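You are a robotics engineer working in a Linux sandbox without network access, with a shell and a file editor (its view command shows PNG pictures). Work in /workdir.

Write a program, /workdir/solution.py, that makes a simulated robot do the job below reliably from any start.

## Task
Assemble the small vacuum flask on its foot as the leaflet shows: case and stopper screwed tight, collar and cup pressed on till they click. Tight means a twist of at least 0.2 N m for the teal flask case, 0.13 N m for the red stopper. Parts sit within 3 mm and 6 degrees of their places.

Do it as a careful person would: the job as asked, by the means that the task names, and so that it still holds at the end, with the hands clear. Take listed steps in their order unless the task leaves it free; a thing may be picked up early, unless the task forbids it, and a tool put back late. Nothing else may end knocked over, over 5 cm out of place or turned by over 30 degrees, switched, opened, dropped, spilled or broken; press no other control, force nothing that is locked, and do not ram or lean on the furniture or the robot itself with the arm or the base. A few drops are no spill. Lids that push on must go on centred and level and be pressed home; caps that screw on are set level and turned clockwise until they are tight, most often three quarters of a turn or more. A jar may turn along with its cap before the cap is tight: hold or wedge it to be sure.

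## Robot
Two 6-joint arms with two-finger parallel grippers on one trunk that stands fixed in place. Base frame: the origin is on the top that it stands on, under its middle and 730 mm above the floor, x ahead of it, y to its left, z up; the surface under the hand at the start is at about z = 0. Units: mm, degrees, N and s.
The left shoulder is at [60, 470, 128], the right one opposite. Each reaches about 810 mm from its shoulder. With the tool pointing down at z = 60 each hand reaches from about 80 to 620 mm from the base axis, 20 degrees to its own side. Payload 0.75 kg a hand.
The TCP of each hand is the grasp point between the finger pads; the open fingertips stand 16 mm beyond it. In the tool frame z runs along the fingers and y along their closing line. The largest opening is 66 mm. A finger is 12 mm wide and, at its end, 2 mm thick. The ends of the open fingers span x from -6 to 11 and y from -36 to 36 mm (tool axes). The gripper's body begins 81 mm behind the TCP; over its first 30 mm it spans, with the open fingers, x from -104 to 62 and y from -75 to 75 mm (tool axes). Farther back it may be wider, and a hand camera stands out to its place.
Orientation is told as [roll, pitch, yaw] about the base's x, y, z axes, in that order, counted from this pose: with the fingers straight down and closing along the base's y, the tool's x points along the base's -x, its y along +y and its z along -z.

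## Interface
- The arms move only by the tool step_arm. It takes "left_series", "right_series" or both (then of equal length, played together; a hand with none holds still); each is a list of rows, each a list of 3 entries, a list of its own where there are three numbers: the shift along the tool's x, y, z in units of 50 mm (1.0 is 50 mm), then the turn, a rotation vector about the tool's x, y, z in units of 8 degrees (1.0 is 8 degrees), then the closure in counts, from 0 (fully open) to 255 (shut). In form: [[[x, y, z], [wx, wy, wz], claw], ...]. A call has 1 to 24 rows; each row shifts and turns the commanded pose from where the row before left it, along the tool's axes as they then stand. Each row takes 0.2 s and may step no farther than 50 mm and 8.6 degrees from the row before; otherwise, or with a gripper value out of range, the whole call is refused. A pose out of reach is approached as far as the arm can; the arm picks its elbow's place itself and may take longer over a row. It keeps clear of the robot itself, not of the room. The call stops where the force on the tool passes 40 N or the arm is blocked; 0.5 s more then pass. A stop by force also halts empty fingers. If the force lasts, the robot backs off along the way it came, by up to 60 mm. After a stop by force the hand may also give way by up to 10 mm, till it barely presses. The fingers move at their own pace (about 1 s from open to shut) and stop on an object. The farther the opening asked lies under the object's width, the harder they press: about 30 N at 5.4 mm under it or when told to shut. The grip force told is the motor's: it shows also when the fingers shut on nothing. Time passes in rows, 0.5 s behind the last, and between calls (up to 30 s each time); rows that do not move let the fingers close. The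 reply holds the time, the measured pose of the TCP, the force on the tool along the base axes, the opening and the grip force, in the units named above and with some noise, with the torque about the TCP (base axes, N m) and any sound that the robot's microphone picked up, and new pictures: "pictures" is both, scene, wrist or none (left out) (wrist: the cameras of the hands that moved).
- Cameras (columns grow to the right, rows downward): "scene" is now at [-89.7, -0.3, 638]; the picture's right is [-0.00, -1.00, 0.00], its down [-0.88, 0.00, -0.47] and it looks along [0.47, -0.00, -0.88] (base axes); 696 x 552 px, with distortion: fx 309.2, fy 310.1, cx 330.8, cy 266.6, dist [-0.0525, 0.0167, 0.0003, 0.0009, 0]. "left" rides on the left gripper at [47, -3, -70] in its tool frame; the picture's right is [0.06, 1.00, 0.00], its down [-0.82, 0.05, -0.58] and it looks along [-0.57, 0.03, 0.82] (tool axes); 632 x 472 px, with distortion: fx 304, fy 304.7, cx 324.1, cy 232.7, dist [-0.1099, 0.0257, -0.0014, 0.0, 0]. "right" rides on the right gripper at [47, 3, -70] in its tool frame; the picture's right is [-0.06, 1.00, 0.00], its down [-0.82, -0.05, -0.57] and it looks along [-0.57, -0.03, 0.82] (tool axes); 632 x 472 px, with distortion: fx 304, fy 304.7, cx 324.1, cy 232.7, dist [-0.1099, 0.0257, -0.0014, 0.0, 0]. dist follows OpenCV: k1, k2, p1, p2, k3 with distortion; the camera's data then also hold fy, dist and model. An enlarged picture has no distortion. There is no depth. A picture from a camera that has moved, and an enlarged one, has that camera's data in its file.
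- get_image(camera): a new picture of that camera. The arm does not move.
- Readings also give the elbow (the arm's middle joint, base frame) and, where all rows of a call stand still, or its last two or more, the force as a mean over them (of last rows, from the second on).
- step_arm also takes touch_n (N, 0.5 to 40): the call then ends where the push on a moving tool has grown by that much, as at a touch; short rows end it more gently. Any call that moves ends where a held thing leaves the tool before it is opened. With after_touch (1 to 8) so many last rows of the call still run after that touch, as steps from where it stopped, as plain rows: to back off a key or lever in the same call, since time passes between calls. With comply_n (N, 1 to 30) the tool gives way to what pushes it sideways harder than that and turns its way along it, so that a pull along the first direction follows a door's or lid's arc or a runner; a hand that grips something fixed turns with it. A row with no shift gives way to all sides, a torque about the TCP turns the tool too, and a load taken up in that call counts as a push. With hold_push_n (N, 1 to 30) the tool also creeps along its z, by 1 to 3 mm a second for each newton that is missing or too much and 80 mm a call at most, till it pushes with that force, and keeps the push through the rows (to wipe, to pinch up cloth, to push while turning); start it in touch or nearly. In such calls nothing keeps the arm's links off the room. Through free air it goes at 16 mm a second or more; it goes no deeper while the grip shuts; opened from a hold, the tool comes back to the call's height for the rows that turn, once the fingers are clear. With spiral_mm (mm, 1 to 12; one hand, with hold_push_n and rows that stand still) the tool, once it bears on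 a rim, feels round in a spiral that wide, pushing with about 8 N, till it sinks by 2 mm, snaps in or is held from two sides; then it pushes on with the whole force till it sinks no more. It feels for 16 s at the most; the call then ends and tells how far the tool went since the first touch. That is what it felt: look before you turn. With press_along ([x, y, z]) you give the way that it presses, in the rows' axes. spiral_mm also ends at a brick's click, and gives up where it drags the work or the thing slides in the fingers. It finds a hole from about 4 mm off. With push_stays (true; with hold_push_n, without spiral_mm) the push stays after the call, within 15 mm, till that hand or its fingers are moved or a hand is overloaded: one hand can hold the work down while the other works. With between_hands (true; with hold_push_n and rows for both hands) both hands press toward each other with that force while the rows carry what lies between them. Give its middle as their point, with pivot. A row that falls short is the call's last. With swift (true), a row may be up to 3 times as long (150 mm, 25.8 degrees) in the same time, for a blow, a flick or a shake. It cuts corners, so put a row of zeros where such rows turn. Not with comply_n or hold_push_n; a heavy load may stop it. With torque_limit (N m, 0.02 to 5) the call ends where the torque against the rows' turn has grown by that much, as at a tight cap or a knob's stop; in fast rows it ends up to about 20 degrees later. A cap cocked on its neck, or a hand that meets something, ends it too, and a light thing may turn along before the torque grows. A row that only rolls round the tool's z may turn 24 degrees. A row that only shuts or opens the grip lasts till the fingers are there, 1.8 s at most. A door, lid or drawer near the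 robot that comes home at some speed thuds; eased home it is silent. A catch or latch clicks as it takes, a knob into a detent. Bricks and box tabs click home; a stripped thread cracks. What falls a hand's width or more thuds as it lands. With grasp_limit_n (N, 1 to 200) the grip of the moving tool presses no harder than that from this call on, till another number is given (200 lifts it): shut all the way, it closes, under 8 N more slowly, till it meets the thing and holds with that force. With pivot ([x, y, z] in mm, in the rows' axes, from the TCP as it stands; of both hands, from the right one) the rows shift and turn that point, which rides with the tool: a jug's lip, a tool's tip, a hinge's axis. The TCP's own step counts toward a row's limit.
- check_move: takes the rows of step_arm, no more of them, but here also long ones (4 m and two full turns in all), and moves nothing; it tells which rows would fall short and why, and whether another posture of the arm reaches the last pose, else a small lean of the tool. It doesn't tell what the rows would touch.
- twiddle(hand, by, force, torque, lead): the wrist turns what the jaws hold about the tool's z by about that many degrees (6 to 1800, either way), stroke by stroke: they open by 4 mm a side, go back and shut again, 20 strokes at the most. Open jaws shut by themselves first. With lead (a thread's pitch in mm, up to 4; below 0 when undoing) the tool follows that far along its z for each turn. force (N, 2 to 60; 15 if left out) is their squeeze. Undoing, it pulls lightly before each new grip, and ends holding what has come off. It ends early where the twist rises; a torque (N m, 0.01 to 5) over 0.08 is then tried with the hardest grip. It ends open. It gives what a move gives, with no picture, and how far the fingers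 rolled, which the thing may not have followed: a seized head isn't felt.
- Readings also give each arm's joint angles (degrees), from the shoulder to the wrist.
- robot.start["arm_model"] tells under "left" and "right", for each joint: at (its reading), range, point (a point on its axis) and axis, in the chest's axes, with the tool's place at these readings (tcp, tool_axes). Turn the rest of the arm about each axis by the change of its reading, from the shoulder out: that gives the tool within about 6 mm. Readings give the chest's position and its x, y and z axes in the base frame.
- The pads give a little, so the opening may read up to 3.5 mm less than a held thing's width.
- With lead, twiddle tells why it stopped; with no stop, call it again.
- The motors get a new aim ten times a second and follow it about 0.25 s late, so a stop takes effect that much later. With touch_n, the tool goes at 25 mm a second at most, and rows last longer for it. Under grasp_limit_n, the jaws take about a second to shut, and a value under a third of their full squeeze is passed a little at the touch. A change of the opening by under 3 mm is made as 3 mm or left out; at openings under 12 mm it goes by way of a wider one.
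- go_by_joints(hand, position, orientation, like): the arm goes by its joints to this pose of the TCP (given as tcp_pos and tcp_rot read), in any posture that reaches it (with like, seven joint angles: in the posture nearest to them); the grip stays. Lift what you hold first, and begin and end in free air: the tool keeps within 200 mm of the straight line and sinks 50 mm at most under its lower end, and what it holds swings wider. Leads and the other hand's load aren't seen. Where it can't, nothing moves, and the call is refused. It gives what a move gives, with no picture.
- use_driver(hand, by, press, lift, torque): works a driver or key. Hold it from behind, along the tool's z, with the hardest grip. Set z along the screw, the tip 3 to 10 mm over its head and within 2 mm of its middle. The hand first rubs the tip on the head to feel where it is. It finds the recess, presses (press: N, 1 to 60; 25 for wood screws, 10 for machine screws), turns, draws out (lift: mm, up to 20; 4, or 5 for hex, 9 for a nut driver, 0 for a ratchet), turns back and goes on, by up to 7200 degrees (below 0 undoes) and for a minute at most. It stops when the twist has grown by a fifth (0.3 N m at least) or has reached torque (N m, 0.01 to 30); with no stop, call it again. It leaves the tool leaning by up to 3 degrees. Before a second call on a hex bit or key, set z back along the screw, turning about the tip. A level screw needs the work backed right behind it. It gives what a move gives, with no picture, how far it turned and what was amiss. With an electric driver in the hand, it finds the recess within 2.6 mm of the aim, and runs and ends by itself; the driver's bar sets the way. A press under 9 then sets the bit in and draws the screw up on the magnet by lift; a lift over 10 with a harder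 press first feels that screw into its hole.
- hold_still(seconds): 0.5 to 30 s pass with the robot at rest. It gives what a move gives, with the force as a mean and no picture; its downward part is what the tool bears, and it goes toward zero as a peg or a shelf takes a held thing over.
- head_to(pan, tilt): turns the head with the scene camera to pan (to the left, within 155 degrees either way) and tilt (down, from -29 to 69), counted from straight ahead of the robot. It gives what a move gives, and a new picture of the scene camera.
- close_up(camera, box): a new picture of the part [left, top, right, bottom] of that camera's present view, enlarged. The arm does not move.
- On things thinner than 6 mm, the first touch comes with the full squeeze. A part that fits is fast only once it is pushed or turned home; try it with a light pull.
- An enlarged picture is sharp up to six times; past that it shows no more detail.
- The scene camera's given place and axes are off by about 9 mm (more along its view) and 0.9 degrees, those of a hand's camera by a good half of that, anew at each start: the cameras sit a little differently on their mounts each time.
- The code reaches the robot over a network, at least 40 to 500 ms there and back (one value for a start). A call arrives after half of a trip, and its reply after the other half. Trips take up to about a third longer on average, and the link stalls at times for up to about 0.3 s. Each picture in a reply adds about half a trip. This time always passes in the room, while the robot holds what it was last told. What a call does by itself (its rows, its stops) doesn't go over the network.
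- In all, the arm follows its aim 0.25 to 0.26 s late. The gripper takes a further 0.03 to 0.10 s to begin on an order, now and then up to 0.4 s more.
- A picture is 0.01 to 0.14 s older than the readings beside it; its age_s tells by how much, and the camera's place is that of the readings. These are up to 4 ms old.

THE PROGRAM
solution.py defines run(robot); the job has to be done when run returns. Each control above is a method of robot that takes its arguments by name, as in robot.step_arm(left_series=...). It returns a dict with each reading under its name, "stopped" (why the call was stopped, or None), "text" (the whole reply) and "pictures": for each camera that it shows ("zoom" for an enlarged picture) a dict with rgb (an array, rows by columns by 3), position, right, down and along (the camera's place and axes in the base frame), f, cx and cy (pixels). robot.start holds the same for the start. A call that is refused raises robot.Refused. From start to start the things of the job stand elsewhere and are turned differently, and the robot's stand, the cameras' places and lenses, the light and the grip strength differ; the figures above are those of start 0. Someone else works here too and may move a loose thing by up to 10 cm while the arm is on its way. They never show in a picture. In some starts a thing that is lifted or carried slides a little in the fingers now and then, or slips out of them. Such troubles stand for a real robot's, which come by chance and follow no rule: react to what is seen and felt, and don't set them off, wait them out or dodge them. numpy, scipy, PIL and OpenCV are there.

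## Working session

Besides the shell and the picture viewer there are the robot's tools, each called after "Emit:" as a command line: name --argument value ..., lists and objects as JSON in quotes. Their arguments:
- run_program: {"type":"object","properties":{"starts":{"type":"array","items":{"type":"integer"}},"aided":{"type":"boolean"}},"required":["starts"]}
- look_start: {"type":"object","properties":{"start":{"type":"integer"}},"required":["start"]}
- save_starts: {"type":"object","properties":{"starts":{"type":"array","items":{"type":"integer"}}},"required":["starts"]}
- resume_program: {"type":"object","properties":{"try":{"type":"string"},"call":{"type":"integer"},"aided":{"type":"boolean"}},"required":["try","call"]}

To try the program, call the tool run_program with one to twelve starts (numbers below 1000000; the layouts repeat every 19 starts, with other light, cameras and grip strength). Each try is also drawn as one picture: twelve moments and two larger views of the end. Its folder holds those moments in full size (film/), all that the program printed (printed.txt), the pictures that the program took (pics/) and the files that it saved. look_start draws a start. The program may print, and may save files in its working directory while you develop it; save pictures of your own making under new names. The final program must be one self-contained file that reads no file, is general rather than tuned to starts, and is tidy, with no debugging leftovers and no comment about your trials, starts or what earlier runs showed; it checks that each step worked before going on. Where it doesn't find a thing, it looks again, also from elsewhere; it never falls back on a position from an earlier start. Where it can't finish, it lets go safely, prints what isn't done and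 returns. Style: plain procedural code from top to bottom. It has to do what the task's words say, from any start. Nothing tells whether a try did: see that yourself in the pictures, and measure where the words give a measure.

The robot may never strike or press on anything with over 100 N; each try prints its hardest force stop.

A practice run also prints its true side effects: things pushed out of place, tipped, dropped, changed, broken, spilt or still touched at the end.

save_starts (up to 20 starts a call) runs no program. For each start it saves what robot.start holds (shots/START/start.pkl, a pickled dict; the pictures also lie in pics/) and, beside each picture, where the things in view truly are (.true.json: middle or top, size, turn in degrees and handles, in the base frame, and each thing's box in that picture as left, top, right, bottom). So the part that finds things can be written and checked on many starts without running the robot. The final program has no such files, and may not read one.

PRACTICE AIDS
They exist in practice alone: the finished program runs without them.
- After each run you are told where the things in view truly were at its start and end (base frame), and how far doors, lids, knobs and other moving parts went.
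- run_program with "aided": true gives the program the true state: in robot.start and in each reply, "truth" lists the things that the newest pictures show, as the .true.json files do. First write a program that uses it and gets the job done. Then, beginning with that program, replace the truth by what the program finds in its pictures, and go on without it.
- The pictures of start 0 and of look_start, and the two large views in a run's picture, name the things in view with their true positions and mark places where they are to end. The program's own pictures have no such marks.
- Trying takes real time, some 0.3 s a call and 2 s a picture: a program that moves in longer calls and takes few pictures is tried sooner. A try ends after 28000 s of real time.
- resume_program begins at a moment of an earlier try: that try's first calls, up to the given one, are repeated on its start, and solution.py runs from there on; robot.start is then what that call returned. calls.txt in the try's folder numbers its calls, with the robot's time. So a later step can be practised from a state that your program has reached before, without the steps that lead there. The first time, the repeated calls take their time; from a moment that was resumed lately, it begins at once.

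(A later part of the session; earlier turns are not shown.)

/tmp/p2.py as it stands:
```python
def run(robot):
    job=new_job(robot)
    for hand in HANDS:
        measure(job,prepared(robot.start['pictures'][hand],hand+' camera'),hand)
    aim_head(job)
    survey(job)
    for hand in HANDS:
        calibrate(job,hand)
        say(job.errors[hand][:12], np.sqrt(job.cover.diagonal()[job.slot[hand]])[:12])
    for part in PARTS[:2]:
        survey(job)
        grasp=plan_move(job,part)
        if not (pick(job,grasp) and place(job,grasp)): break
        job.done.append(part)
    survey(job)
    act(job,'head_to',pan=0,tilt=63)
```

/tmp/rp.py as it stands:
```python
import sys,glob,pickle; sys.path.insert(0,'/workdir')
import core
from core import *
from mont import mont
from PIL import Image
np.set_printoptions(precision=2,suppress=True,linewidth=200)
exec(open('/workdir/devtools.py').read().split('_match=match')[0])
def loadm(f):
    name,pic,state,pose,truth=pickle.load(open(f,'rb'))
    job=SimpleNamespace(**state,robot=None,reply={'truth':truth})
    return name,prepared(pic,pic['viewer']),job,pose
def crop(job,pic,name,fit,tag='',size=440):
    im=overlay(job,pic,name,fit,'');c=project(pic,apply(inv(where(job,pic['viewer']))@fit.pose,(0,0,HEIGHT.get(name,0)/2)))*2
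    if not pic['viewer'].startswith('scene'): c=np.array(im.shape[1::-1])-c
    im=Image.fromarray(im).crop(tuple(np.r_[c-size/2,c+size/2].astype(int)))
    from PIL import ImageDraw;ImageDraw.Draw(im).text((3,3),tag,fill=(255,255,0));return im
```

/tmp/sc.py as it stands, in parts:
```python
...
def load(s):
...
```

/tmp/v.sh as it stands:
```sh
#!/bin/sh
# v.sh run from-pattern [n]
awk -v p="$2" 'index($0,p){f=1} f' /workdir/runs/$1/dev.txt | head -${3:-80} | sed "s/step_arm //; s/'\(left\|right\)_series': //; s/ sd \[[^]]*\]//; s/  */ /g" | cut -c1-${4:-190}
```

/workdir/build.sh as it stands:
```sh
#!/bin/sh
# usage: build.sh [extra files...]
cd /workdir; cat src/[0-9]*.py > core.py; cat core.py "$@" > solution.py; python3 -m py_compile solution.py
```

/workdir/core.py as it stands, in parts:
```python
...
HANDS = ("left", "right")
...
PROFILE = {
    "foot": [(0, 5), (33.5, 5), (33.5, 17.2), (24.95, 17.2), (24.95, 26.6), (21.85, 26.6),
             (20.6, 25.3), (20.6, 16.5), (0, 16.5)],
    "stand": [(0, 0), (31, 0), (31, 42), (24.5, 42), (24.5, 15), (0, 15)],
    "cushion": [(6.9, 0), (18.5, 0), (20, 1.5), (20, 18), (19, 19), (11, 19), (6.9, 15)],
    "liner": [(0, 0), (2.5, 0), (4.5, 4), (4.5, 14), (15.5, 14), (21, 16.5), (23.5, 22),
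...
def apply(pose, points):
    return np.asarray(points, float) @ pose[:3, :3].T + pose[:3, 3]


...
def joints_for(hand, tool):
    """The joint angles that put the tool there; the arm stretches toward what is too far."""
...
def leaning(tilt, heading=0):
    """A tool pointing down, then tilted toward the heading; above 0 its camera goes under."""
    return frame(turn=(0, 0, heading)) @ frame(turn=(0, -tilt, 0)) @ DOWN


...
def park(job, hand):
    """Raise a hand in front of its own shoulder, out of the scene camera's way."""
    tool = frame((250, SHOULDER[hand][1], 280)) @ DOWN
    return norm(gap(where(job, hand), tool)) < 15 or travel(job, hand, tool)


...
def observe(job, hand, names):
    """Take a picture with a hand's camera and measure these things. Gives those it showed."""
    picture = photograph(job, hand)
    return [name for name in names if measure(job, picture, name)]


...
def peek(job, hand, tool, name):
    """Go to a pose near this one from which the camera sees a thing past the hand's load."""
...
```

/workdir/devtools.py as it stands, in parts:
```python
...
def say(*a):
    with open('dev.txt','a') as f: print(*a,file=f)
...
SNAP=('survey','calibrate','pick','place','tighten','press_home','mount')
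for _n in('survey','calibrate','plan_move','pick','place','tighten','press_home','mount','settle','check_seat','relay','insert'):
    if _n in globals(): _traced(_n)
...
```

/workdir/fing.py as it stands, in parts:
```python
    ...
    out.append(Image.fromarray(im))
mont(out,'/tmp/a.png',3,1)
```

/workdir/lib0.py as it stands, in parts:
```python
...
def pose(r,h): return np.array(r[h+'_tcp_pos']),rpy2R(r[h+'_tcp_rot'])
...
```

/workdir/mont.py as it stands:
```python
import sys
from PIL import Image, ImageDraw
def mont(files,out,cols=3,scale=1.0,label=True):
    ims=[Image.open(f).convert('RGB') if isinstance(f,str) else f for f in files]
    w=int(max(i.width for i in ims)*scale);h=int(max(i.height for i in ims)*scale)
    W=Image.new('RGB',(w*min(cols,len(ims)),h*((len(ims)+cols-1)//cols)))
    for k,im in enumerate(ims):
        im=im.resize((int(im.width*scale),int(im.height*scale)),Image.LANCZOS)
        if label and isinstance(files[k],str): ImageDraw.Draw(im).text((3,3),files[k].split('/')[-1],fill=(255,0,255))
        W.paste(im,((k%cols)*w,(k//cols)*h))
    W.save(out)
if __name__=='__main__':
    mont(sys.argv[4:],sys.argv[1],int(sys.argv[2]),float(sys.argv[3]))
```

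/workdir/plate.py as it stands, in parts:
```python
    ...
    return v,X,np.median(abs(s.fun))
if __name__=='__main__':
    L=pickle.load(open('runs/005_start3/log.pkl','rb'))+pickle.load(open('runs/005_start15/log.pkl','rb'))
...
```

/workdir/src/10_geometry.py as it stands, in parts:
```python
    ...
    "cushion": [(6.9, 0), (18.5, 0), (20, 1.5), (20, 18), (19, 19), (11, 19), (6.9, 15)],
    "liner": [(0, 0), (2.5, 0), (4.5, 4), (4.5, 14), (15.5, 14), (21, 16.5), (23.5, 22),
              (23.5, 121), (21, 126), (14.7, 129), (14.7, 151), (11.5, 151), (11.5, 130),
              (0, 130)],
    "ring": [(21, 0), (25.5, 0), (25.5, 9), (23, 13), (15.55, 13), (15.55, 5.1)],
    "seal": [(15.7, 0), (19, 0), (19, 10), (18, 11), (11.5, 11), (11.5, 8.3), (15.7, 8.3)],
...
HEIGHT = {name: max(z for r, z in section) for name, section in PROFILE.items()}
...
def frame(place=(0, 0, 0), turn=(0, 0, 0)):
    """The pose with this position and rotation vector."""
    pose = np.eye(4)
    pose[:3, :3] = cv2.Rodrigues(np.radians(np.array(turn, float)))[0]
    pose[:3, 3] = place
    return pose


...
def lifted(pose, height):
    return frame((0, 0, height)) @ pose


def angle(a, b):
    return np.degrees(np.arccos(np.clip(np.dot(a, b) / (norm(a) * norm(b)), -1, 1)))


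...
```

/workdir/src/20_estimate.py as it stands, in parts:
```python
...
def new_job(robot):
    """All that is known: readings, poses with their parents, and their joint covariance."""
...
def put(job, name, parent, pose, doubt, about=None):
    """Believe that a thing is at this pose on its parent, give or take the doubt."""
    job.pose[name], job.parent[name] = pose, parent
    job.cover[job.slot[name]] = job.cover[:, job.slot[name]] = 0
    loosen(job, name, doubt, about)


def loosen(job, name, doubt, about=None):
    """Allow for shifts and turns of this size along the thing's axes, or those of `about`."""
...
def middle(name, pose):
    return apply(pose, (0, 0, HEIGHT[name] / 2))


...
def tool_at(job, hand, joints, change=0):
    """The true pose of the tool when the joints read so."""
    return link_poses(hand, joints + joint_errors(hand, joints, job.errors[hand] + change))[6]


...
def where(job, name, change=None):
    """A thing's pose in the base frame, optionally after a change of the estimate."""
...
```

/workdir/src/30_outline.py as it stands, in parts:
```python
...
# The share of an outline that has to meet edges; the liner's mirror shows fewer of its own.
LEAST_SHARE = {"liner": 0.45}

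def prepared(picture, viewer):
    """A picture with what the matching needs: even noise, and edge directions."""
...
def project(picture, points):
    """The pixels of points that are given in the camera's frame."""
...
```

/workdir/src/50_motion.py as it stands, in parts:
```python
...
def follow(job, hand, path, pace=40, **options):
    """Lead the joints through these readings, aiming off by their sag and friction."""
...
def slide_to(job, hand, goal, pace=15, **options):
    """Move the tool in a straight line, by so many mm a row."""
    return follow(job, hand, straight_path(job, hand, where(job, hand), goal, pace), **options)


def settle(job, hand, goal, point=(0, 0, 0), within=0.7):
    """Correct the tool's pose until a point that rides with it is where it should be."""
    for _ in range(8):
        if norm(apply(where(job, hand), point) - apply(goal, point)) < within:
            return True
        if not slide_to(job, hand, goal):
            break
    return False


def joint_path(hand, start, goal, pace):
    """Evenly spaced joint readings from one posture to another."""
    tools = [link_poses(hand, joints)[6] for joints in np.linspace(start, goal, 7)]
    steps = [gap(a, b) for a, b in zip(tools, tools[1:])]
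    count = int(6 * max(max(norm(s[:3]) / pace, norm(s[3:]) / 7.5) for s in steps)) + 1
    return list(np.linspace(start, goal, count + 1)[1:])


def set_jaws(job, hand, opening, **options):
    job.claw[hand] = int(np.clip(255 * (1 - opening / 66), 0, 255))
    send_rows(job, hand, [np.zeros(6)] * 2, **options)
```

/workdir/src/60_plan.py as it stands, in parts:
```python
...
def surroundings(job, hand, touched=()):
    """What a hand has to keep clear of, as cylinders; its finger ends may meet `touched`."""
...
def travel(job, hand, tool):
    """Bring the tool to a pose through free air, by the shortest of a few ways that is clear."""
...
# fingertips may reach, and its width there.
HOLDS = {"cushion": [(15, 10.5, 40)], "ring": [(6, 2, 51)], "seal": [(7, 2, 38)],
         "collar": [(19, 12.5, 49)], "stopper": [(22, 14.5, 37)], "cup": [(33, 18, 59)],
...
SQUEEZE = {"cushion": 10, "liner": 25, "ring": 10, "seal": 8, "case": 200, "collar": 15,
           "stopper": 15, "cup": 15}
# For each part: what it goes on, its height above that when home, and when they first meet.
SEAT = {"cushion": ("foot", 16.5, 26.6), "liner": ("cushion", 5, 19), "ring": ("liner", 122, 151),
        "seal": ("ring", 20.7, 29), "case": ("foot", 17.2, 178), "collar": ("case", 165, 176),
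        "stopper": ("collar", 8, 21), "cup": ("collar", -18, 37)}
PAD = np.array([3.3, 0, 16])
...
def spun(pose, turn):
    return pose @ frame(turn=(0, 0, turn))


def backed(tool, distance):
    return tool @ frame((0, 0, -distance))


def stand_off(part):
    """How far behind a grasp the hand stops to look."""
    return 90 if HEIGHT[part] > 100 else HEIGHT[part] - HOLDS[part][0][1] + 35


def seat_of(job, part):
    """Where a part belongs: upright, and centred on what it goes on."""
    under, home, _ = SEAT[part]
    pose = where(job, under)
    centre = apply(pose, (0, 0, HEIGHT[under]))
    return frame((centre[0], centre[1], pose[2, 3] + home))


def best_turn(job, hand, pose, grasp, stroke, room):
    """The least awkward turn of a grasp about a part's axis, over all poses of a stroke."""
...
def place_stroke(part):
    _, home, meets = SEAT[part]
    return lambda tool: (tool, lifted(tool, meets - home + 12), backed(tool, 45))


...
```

Emit:
resume_program --try "014_start0" --call 92 --aided true

```text
start 0: the program ran to its end; ended at 230 s after 14 calls; force stops 0; side effects: fl liner is still touched; picture: runs/015_start0/film.png
truly, at the start (base frame, mm): black liner cushion middle [226.0, 178.0, 10.0], turned -175.0 degrees; silvered glass liner middle [260.0, 303.0, 24.0], turned 67.0 degrees; orange shoulder ring middle [93.0, 129.0, 7.0], turned -72.0 degrees; white mouth seal middle [108.0, 38.0, 6.0], turned -49.0 degrees; teal flask case middle [379.0, -123.0, 24.0], turned -6.0 degrees; cream pouring collar middle [251.0, -195.0, 11.0], turned -10.0 degrees; red stopper middle [420.0, 24.0, 15.0], turned -72.0 degrees; cream cup middle [272.0, -320.0, 29.0], turned -162.0 degrees; flask foot middle [250.0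, 30.0, 16.0], turned -90.0 degrees; flask leaflet middle [575.0, -8.0, 133.0], turned -89.0 degrees
truly, at the end (base frame, mm): black liner cushion middle [249.0, 29.0, 27.0], turned 166.0 degrees; silvered glass liner middle [251.0, 29.0, 153.0], turned -30.0 degrees; orange shoulder ring middle [93.0, 129.0, 7.0], turned -72.0 degrees; white mouth seal middle [108.0, 38.0, 6.0], turned -49.0 degrees; teal flask case middle [379.0, -123.0, 24.0], turned -6.0 degrees; cream pouring collar middle [251.0, -195.0, 11.0], turned -10.0 degrees; red stopper middle [420.0, 24.0, 15.0], turned -72.0 degrees; cream cup middle [272.0, -320.0, 29.0], turned -162.0 degrees; flask foot middle [250.0, 30.0, 16.0], turned -90.0 degrees; flask leaflet middle [575.0, -8.0, 133.0], turned -89.0 degrees
```

```bash
cd /workdir && /tmp/v.sh 015_start0 "#" 30; cat > /tmp/rect.py <<'EOF'
import sys; sys.path.insert(0,'/tmp')
from rp import *
def rect(name,pic,job,z0,z1,k=10,pose=None,R=32,draw=True):
    P=where(job,name) if pose is None else pose
    C=where(job,pic['viewer']);eye=(inv(P)@C)[:3,3];far=np.hypot(*eye[:2]);fa=np.arctan2(eye[1],eye[0])
    z,r=np.mgrid[z1:z0:-1/k,-R:R:1/k];t=fa+np.arccos(r/far)
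    pts=np.stack([r*np.cos(t),r*np.sin(t),z],-1)
    px=project(pic,apply(inv(C)@P,pts)).astype(np.float32);im=cv2.remap(pic['rgb'],px,None,cv2.INTER_CUBIC)
    for zz in range(int(z0)//5*5,int(z1)+1,5):
        y=int((z1-zz)*k);cv2.line(im,(0,y),(15,y),(255,255,0));cv2.putText(im,str(zz),(17,y+4),0,.4,(255,255,0))
    for rr in range(-R//5*5+5,R,5): x=int((rr+R)*k);cv2.line(im,(x,0),(x,12),(255,255,0));cv2.putText(im,str(abs(rr)),(x-6,24),0,.4,(255,255,0))
    if draw:
      S=np.array(PROFILE[name],float)
      for a,b in zip(S,np.roll(S,-1,0)):
        for u in np.linspace(0,1,int(norm(b-a)*1.2)+2):
            r_,z_=a+u*(b-a)
            for s in(-1,1): cv2.circle(im,(int((s*r_+R)*k),int((z1-z_)*k)),1,(255,0,255),-1)
    return Image.fromarray(im)
if __name__=='__main__':
    V=pickle.load(open(sys.argv[1],'rb'));ims=[]
    for i,(name,zoom,pic,st) in enumerate(V):
        job=SimpleNamespace(**st);zoom=prepared(zoom,zoom['viewer'])
        ims.append(rect(name,zoom,job,*((-8,42) if i%2==0 else (108,158))))
    mont(ims,'/tmp/a.png',2,1)
EOF
python3 /tmp/rect.py runs/015_start0/side.pkl
```

```text
 #93 210.3s l {2} at [248.3 27.4 173.6] F [-1.1, -0.2, -3.6] open 44.2 grip 23.3 
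 001@94 left liner share 0.59 n 223 surprise 0.7 step [ 0.06 -0.07 -0.38 0.01 -0.01 0.03] est-true [-1.61 -2.6 -0.04] tilt 0.6/0
 002@94 left foot share 0.76 n 223 surprise 0.6 step [-0.09 -0.02 -0.43 0.02 -0.03 -0. ] est-true [-1.58 -2.3 -3.21] tilt 0.1/0
awk inf
 #95 215.8s r {16} at [221.8 -49.1 123.5] F [0.9, 0.0, 2.2] open 66.0 grip 0.1 
 003@96 right foot share 0.73 n 290 surprise 0.4 step [-0.18 -0.42 -0.23 -0.05 0.02 0.01] est-true [-1.66 -2.72 -3.01] tilt 0.1/0
awk 0.4368209360994793
 #98 219.2s r {5} at [222. -49.7 232.8] F [-0.5, 0.9, -1.7] open 66.0 grip 0.0 
 004@99 right foot share 0.00 n 0 surprise 0.0 step [0. 0. 0. 0. 0. 0.] est-true [-1.48 -2.31 -2.78] tilt 0.1/0
awk 0.9763632252663258
 #101 224.4s r {14} at [278.4 -51.6 125.9] F [-1.4, -2.4, 0.5] open 66.0 grip 0.1 
 005@102 right foot share 0.70 n 295 surprise 1.7 step [-1.15 0.46 -0.41 0. -0.06 0.22] est-true [-2.64 -1.86 -3.19] tilt 0.1/0
awk inf
 #104 228.0s r {5} at [277.1 -50.1 234.1] F [0.3, 0.6, -2.3] open 66.0 grip 0.1 
 006@105 right foot share 0.00 n 0 surprise 0.0 step [0. 0. 0. 0. 0. 0.] est-true [-1.46 -2.16 -2.79] tilt 0.1/0
```

View /tmp/a.png

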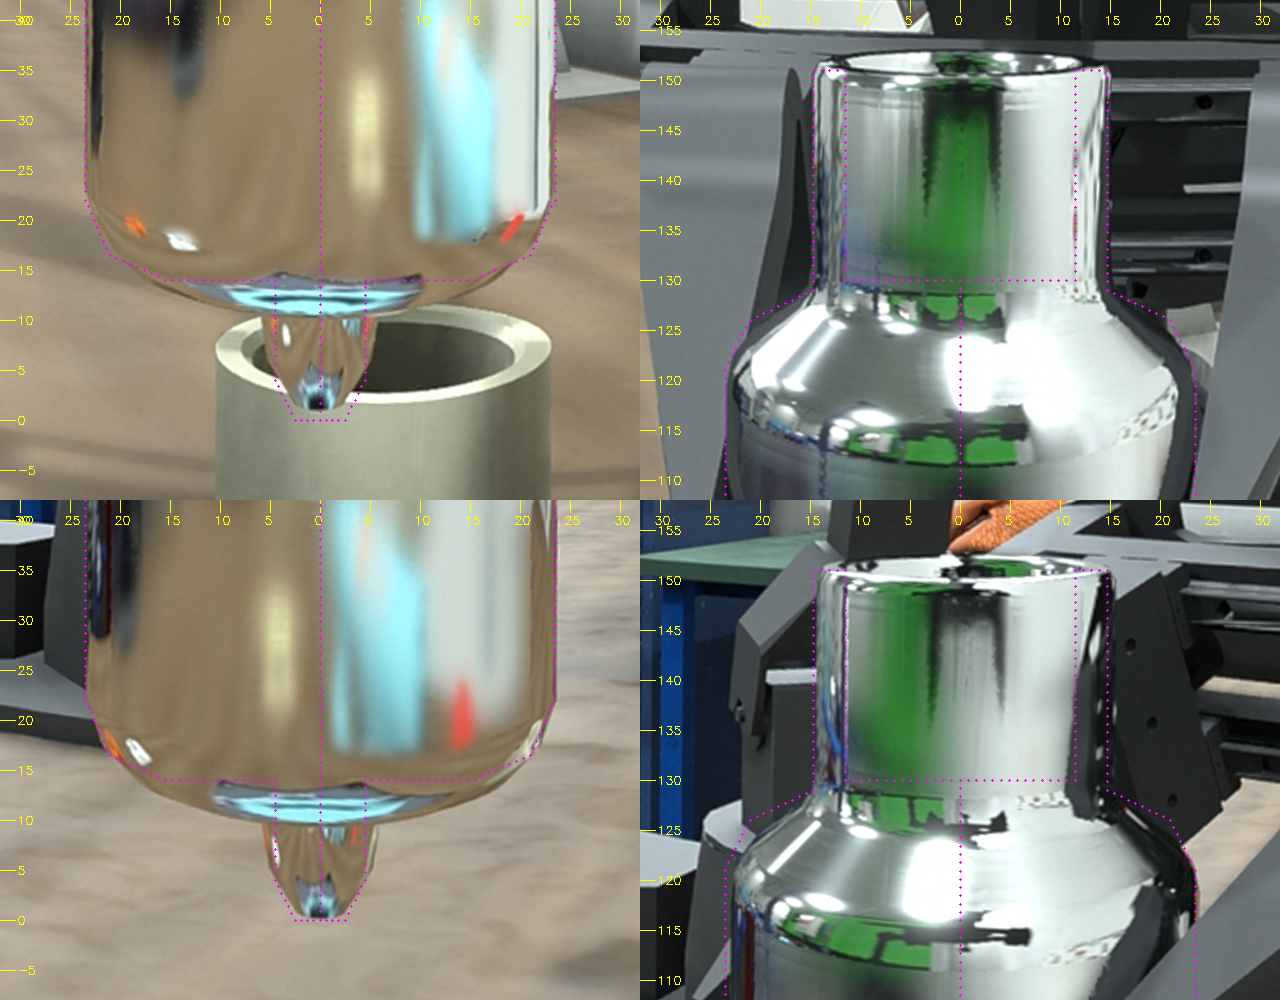

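```bash
cd /workdir && python3 - <<'EOF'
p='/workdir/src/10_geometry.py';s=open(p).read()
a=s.index('    "liner": [(0, 0)');b=s.index('    "ring": [(21')
s=s[:a]+'''    "liner": [(0, 0), (2.3, 0), (5, 6), (5.8, 13.5), (17, 13.5), (21.3, 16.5), (23.5, 22),
              (23.5, 117), (22, 120.3), (15.6, 128), (14.6, 130.5), (14.6, 151), (12, 151),
              (12, 130), (0, 130)],
'''+s[b:]
open(p,'w').write(s)
p='/workdir/src/30_outline.py';s=open(p).read()
s=s.replace('LEAST_SHARE = {"liner": 0.45}','LEAST_SHARE = {"liner": 0.35}')
open(p,'w').write(s)
p='/workdir/src/60_plan.py';s=open(p).read()
s=s.replace('"cushion": [(15, 10.5, 40)]','"cushion": [(15, 12, 40)]')
s=s.replace('''SEAT = {"cushion": ("foot", 16.5, 26.6), "liner": ("cushion", 5, 19), "ring": ("liner", 122, 151),
        "seal": ("ring", 20.7, 29),''','''SEAT = {"cushion": ("foot", 17.3, 26.6), "liner": ("cushion", 5.5, 19), "ring": ("liner", 123, 151),
        "seal": ("liner", 142.7, 151),''')
open(p,'w').write(s)
p='/workdir/src/50_motion.py';s=open(p).read()
a=s.index('def settle');b=s.index('def joint_path')
s=s[:a]+'''def settle(job, hand, goal, point=(0, 0, 0), within=1.5):
    """Bring the tool to a pose, till a point that rides with it is where it should be."""
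    for _ in range(6):
        if not slide_to(job, hand, goal, 10):
            break
        if norm(apply(where(job, hand), point) - apply(goal, point)) < within:
            return True
    return False


def centre(job, hand, point, target):
    """Bring a point of the tool over a target by the wrist alone, whose joints stick least."""
    for _ in range(8):
        joints, place = job.joints[hand], apply(where(job, hand), point)
        miss = (target - place)[:2]
        if norm(miss) < 0.4:
            break
        wrist = np.eye(6)[3:]
        slope = np.array([apply(tool_at(job, hand, joints + turn), point) - place for turn in wrist])
        slope = slope[:, :2].T
        follow(job, hand, [joints + wrist.T @ slope.T @ np.linalg.solve(slope @ slope.T + np.eye(2), miss)])
    return norm(miss)


def push(job, hand):
    """How hard the tool is pushed upward."""
    return job.reply[hand + "_ft_force"][2]


def lower(job, hand, line, height, most):
    """Lower the tool along the plumb line through a pose to a height, or till it bears on
    something with so many newtons. Gives how far above that height it ended."""
    free = min(push(job, hand), 2)
    for _ in range(40):
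        left = where(job, hand)[2, 3] - height
        if left < 0.4 or push(job, hand) > free + most:
            break
        step = min(left, np.clip(left / 5, 2.5, 12))
        slide_to(job, hand, lifted(line, height + left - step - line[2, 3]), 3)
    return where(job, hand)[2, 3] - height


'''+s[b:]
open(p,'w').write(s)
p='/workdir/devtools.py';s=open(p).read()
s=s.replace("'settle',","'centre','lower',")
open(p,'w').write(s)
EOF
cat > src/80_steps.py <<'EOF'
# ---------------------------------------------------------------- taking and placing

def pick(job, grasp):
    """Take a part from where it rests and lift it."""
    hand, part = grasp.hand, grasp.part

    def tool():
        return spun(where(job, part), grasp.turn) @ grasp.tool

    set_jaws(job, hand, grasp.opening)
    if not travel(job, hand, backed(tool(), stand_off(part))):
        return False
    loosen(job, part, [2, 2, 0, 0, 0, 1], frame(middle(part, where(job, part))))
    if not observe(job, hand, [part]):
        return False
    settle(job, hand, backed(tool(), stand_off(part) - 22))
    if not observe(job, hand, [part]):
        return False
    slide_to(job, hand, lifted(tool(), 1.5), 10)
    settle(job, hand, tool(), within=1.2)
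    set_jaws(job, hand, 0, grasp_limit_n=SQUEEZE[part])
    held = inv(where(job, hand)) @ where(job, part)
    held[1, 3] -= apply(held, (0, 0, grasp.tool[2, 3]))[1]
    put(job, part, hand, held, [1, 0.7, 0.7, 1.5, 1.5, 2], frame(PAD / 2))
    observe(job, hand, [part])
    slide_to(job, hand, lifted(where(job, hand), 40), 10)
    loosen(job, part, [0.5, 0.3, 0.5, 1, 3, 1], frame(PAD / 2))
    return observe(job, hand, [part])


def place(job, grasp):
    hand, part = grasp.hand, grasp.part
    under, home, meets = SEAT[part]
    room = surroundings(job, hand, ["foot", *job.done])
    room.load, room.opening = room.load[:0], grasp.opening
    _, turn = best_turn(job, hand, seat_of(job, part), inv(job.pose[part]), place_stroke(part), room)
    if turn is None:
        return False

    def tool(height=0):
        return lifted(spun(seat_of(job, part), turn) @ inv(job.pose[part]), height)

    above = meets - home
    stack = ["foot", *job.done[-2:]]
    peek(job, hand, tool(above + 5), (["foot"] + job.done)[-1] if part == "case" else under)
    loosen(job, part, [0.5, 0.3, 0.5, 1, 2, 1], frame(PAD / 2))
    observe(job, hand, [part, *stack])
    travel(job, hand, tool(above + 15))
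    settle(job, hand, tool(above + 8), job.pose[part][:3, 3], 2.5)
    slide_to(job, hand, tool(above + 2.5), 2)
    observe(job, hand, [part, *stack])
    if HEIGHT[part] < 100:
        centre(job, hand, job.pose[part][:3, 3], seat_of(job, part)[:3, 3])
    left = lower(job, hand, where(job, hand) if HEIGHT[part] < 100 else tool(), tool()[2, 3] + 0.3, 5)
    say('down',left,(where(job,part)-seat_of(job,part))[:3,3],angle(where(job,part)[:3,2],(0,0,1)))
    loosen(job, part, [0.5, 0.3, 0.5, 1, 2, 1], frame(PAD / 2))
    observe(job, hand, [part, "foot"])
    put(job, part, None, where(job, part), [1, 1, 1, 1.5, 1.5, 0.1])
    set_jaws(job, hand, grasp.opening)
    slide_to(job, hand, backed(where(job, hand), 45), 10)
    return part in observe(job, hand, ["foot", part])


EOF
sed -i 's/PARTS\[:2\]/PARTS[:5]/; s/measure(job,prepared(robot.start.*/find_fingers(job,hand)/' /tmp/p2.py; ./build.sh devtools.py /tmp/p2.py
```

```text
(no output)
```

Emit:
run_program --starts '[0,5]' --aided true

```text
start 0: the program ran to its end; ended at 313 s after 173 calls; force stops 0; side effects: fl seal is still touched; picture: runs/016_start0/film.png
truly, at the start (base frame, mm): black liner cushion middle [226.0, 178.0, 10.0], turned -175.0 degrees; silvered glass liner middle [260.0, 303.0, 24.0], turned 67.0 degrees; orange shoulder ring middle [93.0, 129.0, 7.0], turned -72.0 degrees; white mouth seal middle [108.0, 38.0, 6.0], turned -49.0 degrees; teal flask case middle [379.0, -123.0, 24.0], turned -6.0 degrees; cream pouring collar middle [251.0, -195.0, 11.0], turned -10.0 degrees; red stopper middle [420.0, 24.0, 15.0], turned -72.0 degrees; cream cup middle [272.0, -320.0, 29.0], turned -162.0 degrees; flask foot middle [250.0, 30.0, 16.0], turned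 -90.0 degrees; flask leaflet middle [575.0, -8.0, 133.0], turned -89.0 degrees
truly, at the end (base frame, mm): black liner cushion middle [250.0, 30.0, 27.0], turned 167.0 degrees; silvered glass liner middle [250.0, 30.0, 99.0], turned -29.0 degrees; orange shoulder ring middle [250.0, 29.0, 152.0], turned 8.0 degrees; white mouth seal middle [252.0, 475.0, 266.0], turned 80.0 degrees; teal flask case middle [379.0, -123.0, 24.0], turned -6.0 degrees; cream pouring collar middle [251.0, -195.0, 11.0], turned -10.0 degrees; red stopper middle [420.0, 24.0, 15.0], turned -72.0 degrees; cream cup middle [272.0, -320.0, 29.0], turned -162.0 degrees; burnt flower die middle [220.0, 640.0, 16.0], turned -90.0 degrees; silver foil guide middle [260.0, 820.0, 40.0], turned -90.0 degrees; new flower die middle [260.0, 820.0, 32.0], turned -90.0 degrees; black die frame middle [260.0, 820.0, 29.0], turned -90.0 degrees

start 5: the program ran to its end; ended at 164 s after 82 calls; force stops 0; side effects: none; picture: runs/016_start5/film.png
truly, at the start (base frame, mm): black liner cushion middle [256.0, 46.0, 10.0], turned 38.0 degrees; silvered glass liner middle [442.0, -144.0, 24.0], turned -32.0 degrees; orange shoulder ring middle [193.0, -39.0, 7.0], turned 72.0 degrees; white mouth seal middle [465.0, 63.0, 6.0], turned 116.0 degrees; teal flask case middle [387.0, -471.0, 24.0], turned 74.0 degrees; cream pouring collar middle [156.0, -300.0, 11.0], turned -68.0 degrees; red stopper middle [399.0, -2.0, 15.0], turned -15.0 degrees; cream cup middle [322.0, -206.0, 29.0], turned 7.0 degrees; flask foot middle [300.0, -70.0, 16.0], turned -90.0 degrees; flask leaflet middle [623.0, -55.0, 133.0], turned -90.0 degrees
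truly, at the end (base frame, mm): black liner cushion middle [300.0, -70.0, 29.0], turned 36.0 degrees; silvered glass liner middle [442.0, -144.0, 24.0], turned -32.0 degrees; orange shoulder ring middle [193.0, -39.0, 7.0], turned 72.0 degrees; white mouth seal middle [465.0, 63.0, 6.0], turned 116.0 degrees; teal flask case middle [387.0, -471.0, 24.0], turned 74.0 degrees; cream pouring collar middle [156.0, -300.0, 11.0], turned -68.0 degrees; red stopper middle [399.0, -2.0, 15.0], turned -15.0 degrees; cream cup middle [322.0, -206.0, 29.0], turned 7.0 degrees; burnt flower die middle [270.0, 540.0, 16.0], turned -90.0 degrees; silver foil guide middle [310.0, 720.0, 40.0], turned -90.0 degrees; new flower die middle [310.0, 720.0, 32.0], turned -90.0 degrees; black die frame middle [310.0, 720.0, 29.0], turned -90.0 degrees
```

```bash
cd /workdir && sed -i 's/s\/ sd \\\[\[^\]\]\*\\\]\/\/;/s\/ step \\[[^]]*\\] sd \\[[^]]*\\]\/\/;/' /tmp/v.sh; /tmp/v.sh 016_start5 "> place" 30;  /tmp/v.sh 016_start0 "> plan_move ring" 120
```

```text
> place
 #57 131.6s l {6} at [302.8 -72.6 78.1] F [-2.7, 4.5, -0.5] open 36.9 grip 8.5 
 019@58 left cushion share 0.77 n 268 surprise 0.6 est-true [ 2.55 -2.32 0.75] tilt 0.5/1
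 020@58 left foot share 0.72 n 256 surprise 2.1 est-true [ 2.55 -1.33 -2.1 ] tilt 0.2/0
 #59 134.0s l {1} at [302.8 -75. 71.1] F [-2.4, 5.9, -2.1] open 36.9 grip 8.6 
 #60 135.2s l {1} at [302.9 -73.1 64.9] F [0.9, -3.5, 1.2] open 36.9 grip 8.6 
 #61 136.8s l {4} at [303.5 -73.7 59.9] F [1.3, -3.7, 0.4] open 36.9 grip 8.8 
 021@62 left cushion share 0.75 n 267 surprise 0.4 est-true [ 2.35 -3.64 -0.42] tilt 0.1/1
 022@62 left foot share 0.74 n 244 surprise 1.7 est-true [ 2.67 -2.33 -2.19] tilt 0.1/0
> centre left
 #63 139.2s l {1} at [303.1 -72.4 58.8] F [-1.0, 2.5, -0.5] open 36.9 grip 8.8 
 #64 140.2s l {1} at [302.8 -72.7 59.1] F [-1.0, 2.1, 0.5] open 36.9 grip 8.9 
 #65 141.2s l {1} at [303.1 -72.8 59.3] F [-1.0, 3.4, -0.6] open 36.9 grip 8.6 
 #66 142.2s l {1} at [303.3 -72.9 59.5] F [-1.1, 2.6, -0.5] open 36.9 grip 8.2 
< centre 0.3686816335033975 cpu 0.0
> lower left 47.21654598086141 5
 #67 143.2s l {1} at [304. -75. 58.2] F [1.4, -2.3, 0.5] open 36.9 grip 8.3 
 #68 144.4s l {2} at [304.2 -73.3 56.8] F [-0.6, 2.1, -1.0] open 36.9 grip 9.0 
 #69 145.5s l {1} at [303.6 -72.8 54.7] F [-0.6, 0.5, 1.0] open 36.9 grip 8.7 
 #70 146.5s l {1} at [302.8 -73.2 54.6] F [0.8, -1.2, 0.7] open 36.9 grip 8.8 
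 #71 147.5s l {1} at [303. -74. 49.6] F [2.2, -5.2, 2.9] open 36.9 grip 9.8 
 #72 148.6s l {1} at [303. -72.8 46.1] F [1.5, -7.8, 7.3] open 36.9 grip 9.6 
< lower -1.0732698708665112 cpu 0.0
down -1.0732698708665112 [-0.13 0.42 -0.78] 0.34409422027926323
 023@73 left cushion share 0.23 n 240 surprise 3.3 est-true [ 3.06 -2.5 -1.18] tilt 2.3/10
 024@73 left foot share 0.53 n 239 surprise 1.5 est-true [ 2.59 -2.9 -1.35] tilt 0.1/0
 #74 151.6s l {2} at [303.7 -71.3 45.2] F [-0.2, -0.4, 0.0] open 59.8 grip 0.1 
 #75 153.4s l {5} at [302.3 -65.8 86.3] F [0.5, -1.1, -2.0] open 59.8 grip 0.1 
 025@76 left foot share 0.79 n 377 surprise 0.5 est-true [ 2.65 -3.02 -2.62] tilt 0.1/0
 026@76 left cushion share 0.41 n 320 surprise 2.5 est-true [ 3.26 -3.17 -1.52] tilt 2.8/10
> plan_move ring
< plan_move {'part': 'ring', 'width': 51, 'dislike': 0.3333333333333333, 'tilt': 30, 'opening': 66, 'hand': 'left', 'turn': 200, 'cost': np.float64(1.9093378185982084)} cpu 0.1
> pick
 #117 224.3s l {2} at [249.9 470. 281.6] F [1.4, 0.4, -2.0] open 66.0 grip 0.0 
 #118 229.9s l {24} at [145.9 146.9 81.2] F [1.2, -1.5, 1.5] open 66.0 grip 0.0 
 #119 231.0s l {2} at [116.8 135.7 62.1] F [1.1, -1.2, 0.8] open 66.0 grip 0.0 
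 041@120 left ring share 0.94 n 301 surprise 1.9 est-true [-2.61 -1.38 0.64] tilt 0.2/0
 #121 233.7s l {3} at [105.9 131.4 40.8] F [1.7, -1.6, 0.4] open 66.0 grip 0.0 
 #122 234.7s l {1} at [104.8 132.7 40.2] F [0.1, -1.9, 0.0] open 66.0 grip 0.1 
 042@123 left ring share 0.92 n 300 surprise 1.9 est-true [-2.35 -0.61 0.12] tilt 0.0/0
 #124 237.2s l {3} at [ 95.6 128.9 22.5] F [0.5, -0.6, 1.1] open 66.0 grip 0.1 
 #125 238.2s l {1} at [ 93.6 129.7 20.3] F [1.4, -0.3, 2.4] open 66.0 grip 0.1 
 #126 241.0s l {2, 'grasp_limit_n': 10} at [ 93.9 129.7 19.2] F [0.8, 0.9, 3.8] open 50.7 grip 8.3 
 043@127 left ring share 0.92 n 289 surprise 0.9 est-true [-2. -0.33 0.06] tilt 0.2/0
 #128 243.8s l {4} at [ 92.8 132.7 55. ] F [0.6, 1.2, -1.8] open 50.7 grip 8.3 
 044@129 left ring share 0.91 n 289 surprise 0.1 est-true [-1.62 -1.43 0.74] tilt 0.8/1
< pick ['ring'] cpu 0.5
> place
 #130 250.1s l {18} at [245.5 29.1 240.5] F [-0.9, 3.6, -0.8] open 50.7 grip 7.8 
 045@131 left ring share 0.90 n 289 surprise 0.1 est-true [-1.44 -2.39 2.18] tilt 0.3/0
 046@131 left foot share 0.00 n 0 surprise 0.0 est-true [-2.1 -2.32 -2.78] tilt 0.1/0
 047@131 left cushion share 0.00 n 0 surprise 0.0 est-true [-2.83 -1.83 -0.15] tilt 0.6/0
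 048@131 left liner share 0.58 n 133 surprise 1.9 est-true [-1.02 -1.67 0.14] tilt 0.4/0
 #132 252.6s l {1} at [248.3 31.1 209.8] F [-0.4, -0.1, 0.4] open 50.7 grip 8.5 
 #133 253.6s l {1} at [247.7 31.1 200.9] F [-0.2, -0.4, 1.5] open 50.7 grip 8.1 
 #134 254.9s l {3} at [247.2 29.8 193.7] F [0.2, 0.2, 0.8] open 50.7 grip 8.0 
 049@135 left ring share 0.89 n 289 surprise 0.1 est-true [-2.34 -2.21 2.02] tilt 0.4/1
 050@135 left foot share 0.00 n 0 surprise 0.0 est-true [-2.13 -2.41 -2.78] tilt 0.1/0
 051@135 left cushion share 0.00 n 0 surprise 0.0 est-true [-2.86 -1.93 -0.15] tilt 0.6/0
 052@135 left liner share 0.78 n 89 surprise 1.6 est-true [-2.68 -2.39 0.68] tilt 0.2/0
> centre left
 #136 257.2s l {1} at [247.3 30.2 192.6] F [0.8, -1.1, 0.9] open 50.7 grip 8.0 
< centre 0.3047626492019441 cpu 0.0
> lower left 165.84767829730532 5
 #137 258.4s l {2} at [248. 29.8 186.9] F [1.1, -0.2, 0.9] open 50.7 grip 8.3 
 #138 259.6s l {2} at [247.3 29.1 183.4] F [0.9, -0.2, 1.7] open 50.7 grip 8.3 
 #139 260.8s l {2} at [247. 30. 180.] F [-0.3, -0.8, 1.1] open 50.7 grip 7.6 
 #140 261.8s l {1} at [247.2 29.8 177. ] F [0.1, -0.6, 1.6] open 50.7 grip 8.3 
 #141 262.8s l {1} at [247.2 30.3 172.8] F [-0.3, -0.4, 1.2] open 50.7 grip 7.9 
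 #142 263.7s l {1} at [247.6 29.7 169.5] F [0.4, -1.0, 0.8] open 50.7 grip 7.5 
 #143 264.7s l {1} at [247.1 28.9 166.3] F [0.5, -0.1, 2.9] open 50.7 grip 8.1 
 #144 265.7s l {1} at [247.6 29.8 165.4] F [0.4, -2.5, 5.5] open 50.7 grip 8.7 
< lower -0.4933722457931822 cpu 0.0
down -0.4933722457931822 [ 0.24 -0.73 -0.22] 0.492126996106592
 053@145 left ring share 0.92 n 179 surprise 0.7 est-true [-1.95 -1.97 1.1 ] tilt 1.9/2
 054@145 left foot share 0.95 n 40 surprise 1.3 est-true [-2.38 -2.54 -2.53] tilt 0.2/0
 #146 268.3s l {2} at [248.2 30.5 164.8] F [1.5, -1.4, 1.3] open 65.6 grip 0.1 
 #147 270.1s l {5} at [243.2 51.8 201.9] F [-1.3, -0.1, -1.4] open 65.6 grip 0.1 
 055@148 left foot share 0.88 n 58 surprise 1.2 est-true [-2.02 -2.91 -3.16] tilt 0.1/0
 056@148 left ring share 0.92 n 194 surprise 0.6 est-true [-2.11 -1.47 1.55] tilt 1.4/1
< place True cpu 1.6
> survey
 #149 275.7s l {17} at [251.2 468.7 279.9] F [1.7, -0.6, 1.8] open 65.6 grip 0.0 
< survey [] cpu 0.4
> plan_move seal
< plan_move {'part': 'seal', 'width': 38, 'dislike': 0.6666666666666666, 'tilt': 50, 'opening': 58, 'hand': 'left', 'turn': 240, 'cost': np.float64(2.7458466657528793)} cpu 0.3
> pick
 #154 279.2s l {2} at [249.9 469.5 279.2] F [2.5, 0.4, 1.3] open 59.8 grip 0.1 
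 #155 284.9s l {24} at [177.1 94. 104.3] F [0.9, 0.0, 0.8] open 59.8 grip 0.1 
 #156 286.6s l {5} at [128.5 70.3 49.2] F [0.1, -1.2, 1.0] open 59.8 grip 0.1 
 057@157 left seal share 0.77 n 249 surprise 0.4 est-true [-2.73 -2.12 -0.38] tilt 0.0/0
 #158 289.2s l {3} at [117.8 59.8 31.6] F [-1.1, 2.3, 1.5] open 59.8 grip 0.0 
 #159 290.2s l {1} at [117.8 56.7 33. ] F [-0.8, 2.1, -0.1] open 59.8 grip 0.0 
 058@160 left seal share 0.79 n 244 surprise 1.2 est-true [-2.35 -1.88 -0.6 ] tilt 0.0/0
 #161 292.7s l {3} at [110.7 43.3 19.1] F [-1.3, 2.9, 0.4] open 59.8 grip 0.1 
 #162 293.7s l {1} at [109.9 42.6 18.2] F [1.0, 1.5, 2.9] open 59.8 grip 0.0 
 #163 297.9s l {2, 'grasp_limit_n': 8} at [109.9 41.9 18.3] F [-1.7, 1.5, 0.5] open 21.1 grip 5.9 
 059@164 left seal share 0.51 n 127 surprise 2.9 est-true [-2.34 -0.71 -0.85] tilt 4.1/1
 #165 300.8s l {5} at [109.2 42. 55.6] F [-0.6, -0.4, -2.9] open 21.1 grip 6.1 
 060@166 left seal share 0.48 n 127 surprise 2.7 est-true [-2.47 -1.09 0.4 ] tilt 1.0/1
< pick [] cpu 0.4
> survey
 #167 307.6s l {24} at [267.3 366.4 230.4] F [0.0, 0.5, -1.7] open 21.1 grip 5.2 
 #168 309.6s l {6} at [250. 468.2 278.5] F [-0.4, -0.1, -1.3] open 21.1 grip 5.7 
< survey ['seal'] cpu 0.6
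 #173 312.9s head_to r {'pan': 0, 'tilt': 63} at [ 246.2 -470.5 279.4] F [-0.1, 0.9, 0.1] open 66.0 grip 0.1 
```

```bash
cd /workdir && python3 mont.py /tmp/a.png 3 0.5 runs/016_start0/m058*.jpg runs/016_start0/m060*.jpg runs/016_start0/m052*.jpg runs/016_start0/m056*.jpg runs/016_start5/m023*.jpg runs/016_start5/m026*.jpg
```

```text
(no output)
```

View /tmp/a.png

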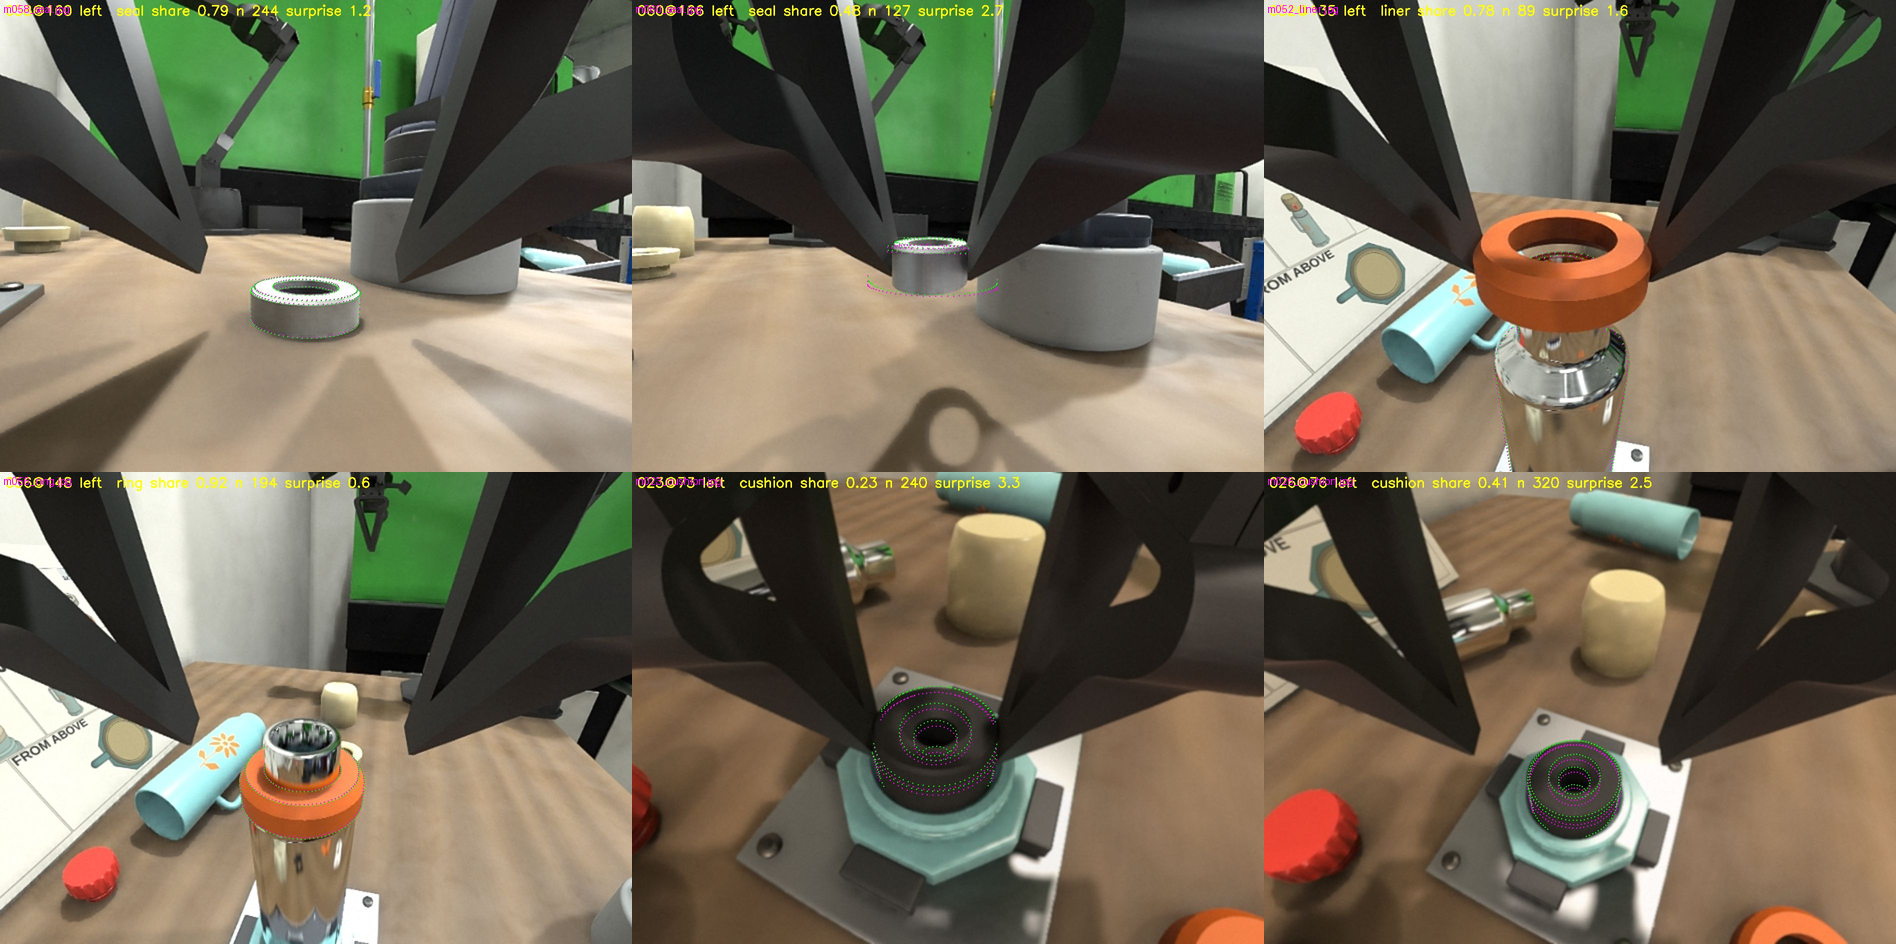

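```bash
cd /workdir && cat > /tmp/p4.py <<'EOF'
def run(robot):
    job=new_job(robot);hand='left';D=[]
    for h in HANDS: job.errors[h][:]=0; park(job,h)
    def go(tag,dq,rows=1):
        q=job.joints[hand];a=joints_for(hand,job.aim[hand]);p=job.tool[hand]
        follow(job,hand,[q+dq*(k+1)/rows for k in range(rows)])
        D.append((tag,q,dq,job.joints[hand]-q,joints_for(hand,job.aim[hand])-a,job.tool[hand][:3,3]-p[:3,3],np.array(job.reply[hand+'_ft_force'])))
    def down(mm): return joints_for(hand,lifted(job.tool[hand],-mm))-job.joints[hand]
    for place,tilt,hd in(((300,-50,110),10,-65),((250,30,200),30,-70)):
        T=frame(place)@leaning(tilt,hd)
        for mode in('sh1','v1','v5','v10'):
            travel(job,hand,lifted(T,25));slide_to(job,hand,lifted(T,12),4)
            for k in range(8):
                if mode=='sh1': go(mode,np.array([0,.27,0,0,0,0]))
                else: go(mode,down(2.5),int(mode[1:]))
        for j in(3,4):
            for d in(.15,.15,.15,.15,-.15,-.15,-.15,-.15,.3,-.3,.3,-.3): go('w%d'%j,np.eye(6)[j]*d)
        for k in range(3): go('still',np.zeros(6),10)
    pickle.dump(D,open('D.pkl','wb'))
EOF
./build.sh devtools.py /tmp/p4.py
```

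```text
(no output)
```

Emit:
run_program --starts '[5]' --aided true

```text
start 5: the program ran to its end; ended at 210 s after 138 calls; force stops 0; side effects: none; picture: runs/017_start5/film.png
truly, at the start (base frame, mm): black liner cushion middle [256.0, 46.0, 10.0], turned 38.0 degrees; silvered glass liner middle [442.0, -144.0, 24.0], turned -32.0 degrees; orange shoulder ring middle [193.0, -39.0, 7.0], turned 72.0 degrees; white mouth seal middle [465.0, 63.0, 6.0], turned 116.0 degrees; teal flask case middle [387.0, -471.0, 24.0], turned 74.0 degrees; cream pouring collar middle [156.0, -300.0, 11.0], turned -68.0 degrees; red stopper middle [399.0, -2.0, 15.0], turned -15.0 degrees; cream cup middle [322.0, -206.0, 29.0], turned 7.0 degrees; flask foot middle [300.0, -70.0, 16.0], turned -90.0 degrees; flask leaflet middle [623.0, -55.0, 133.0], turned -90.0 degrees
truly, at the end (base frame, mm): black liner cushion middle [256.0, 46.0, 10.0], turned 38.0 degrees; silvered glass liner middle [442.0, -144.0, 24.0], turned -32.0 degrees; orange shoulder ring middle [193.0, -39.0, 7.0], turned 72.0 degrees; white mouth seal middle [465.0, 63.0, 6.0], turned 116.0 degrees; teal flask case middle [387.0, -471.0, 24.0], turned 74.0 degrees; cream pouring collar middle [156.0, -300.0, 11.0], turned -68.0 degrees; red stopper middle [399.0, -2.0, 15.0], turned -15.0 degrees; cream cup middle [322.0, -206.0, 29.0], turned 7.0 degrees; flask foot middle [300.0, -70.0, 16.0], turned -90.0 degrees; flask leaflet middle [623.0, -55.0, 133.0], turned -90.0 degrees
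```

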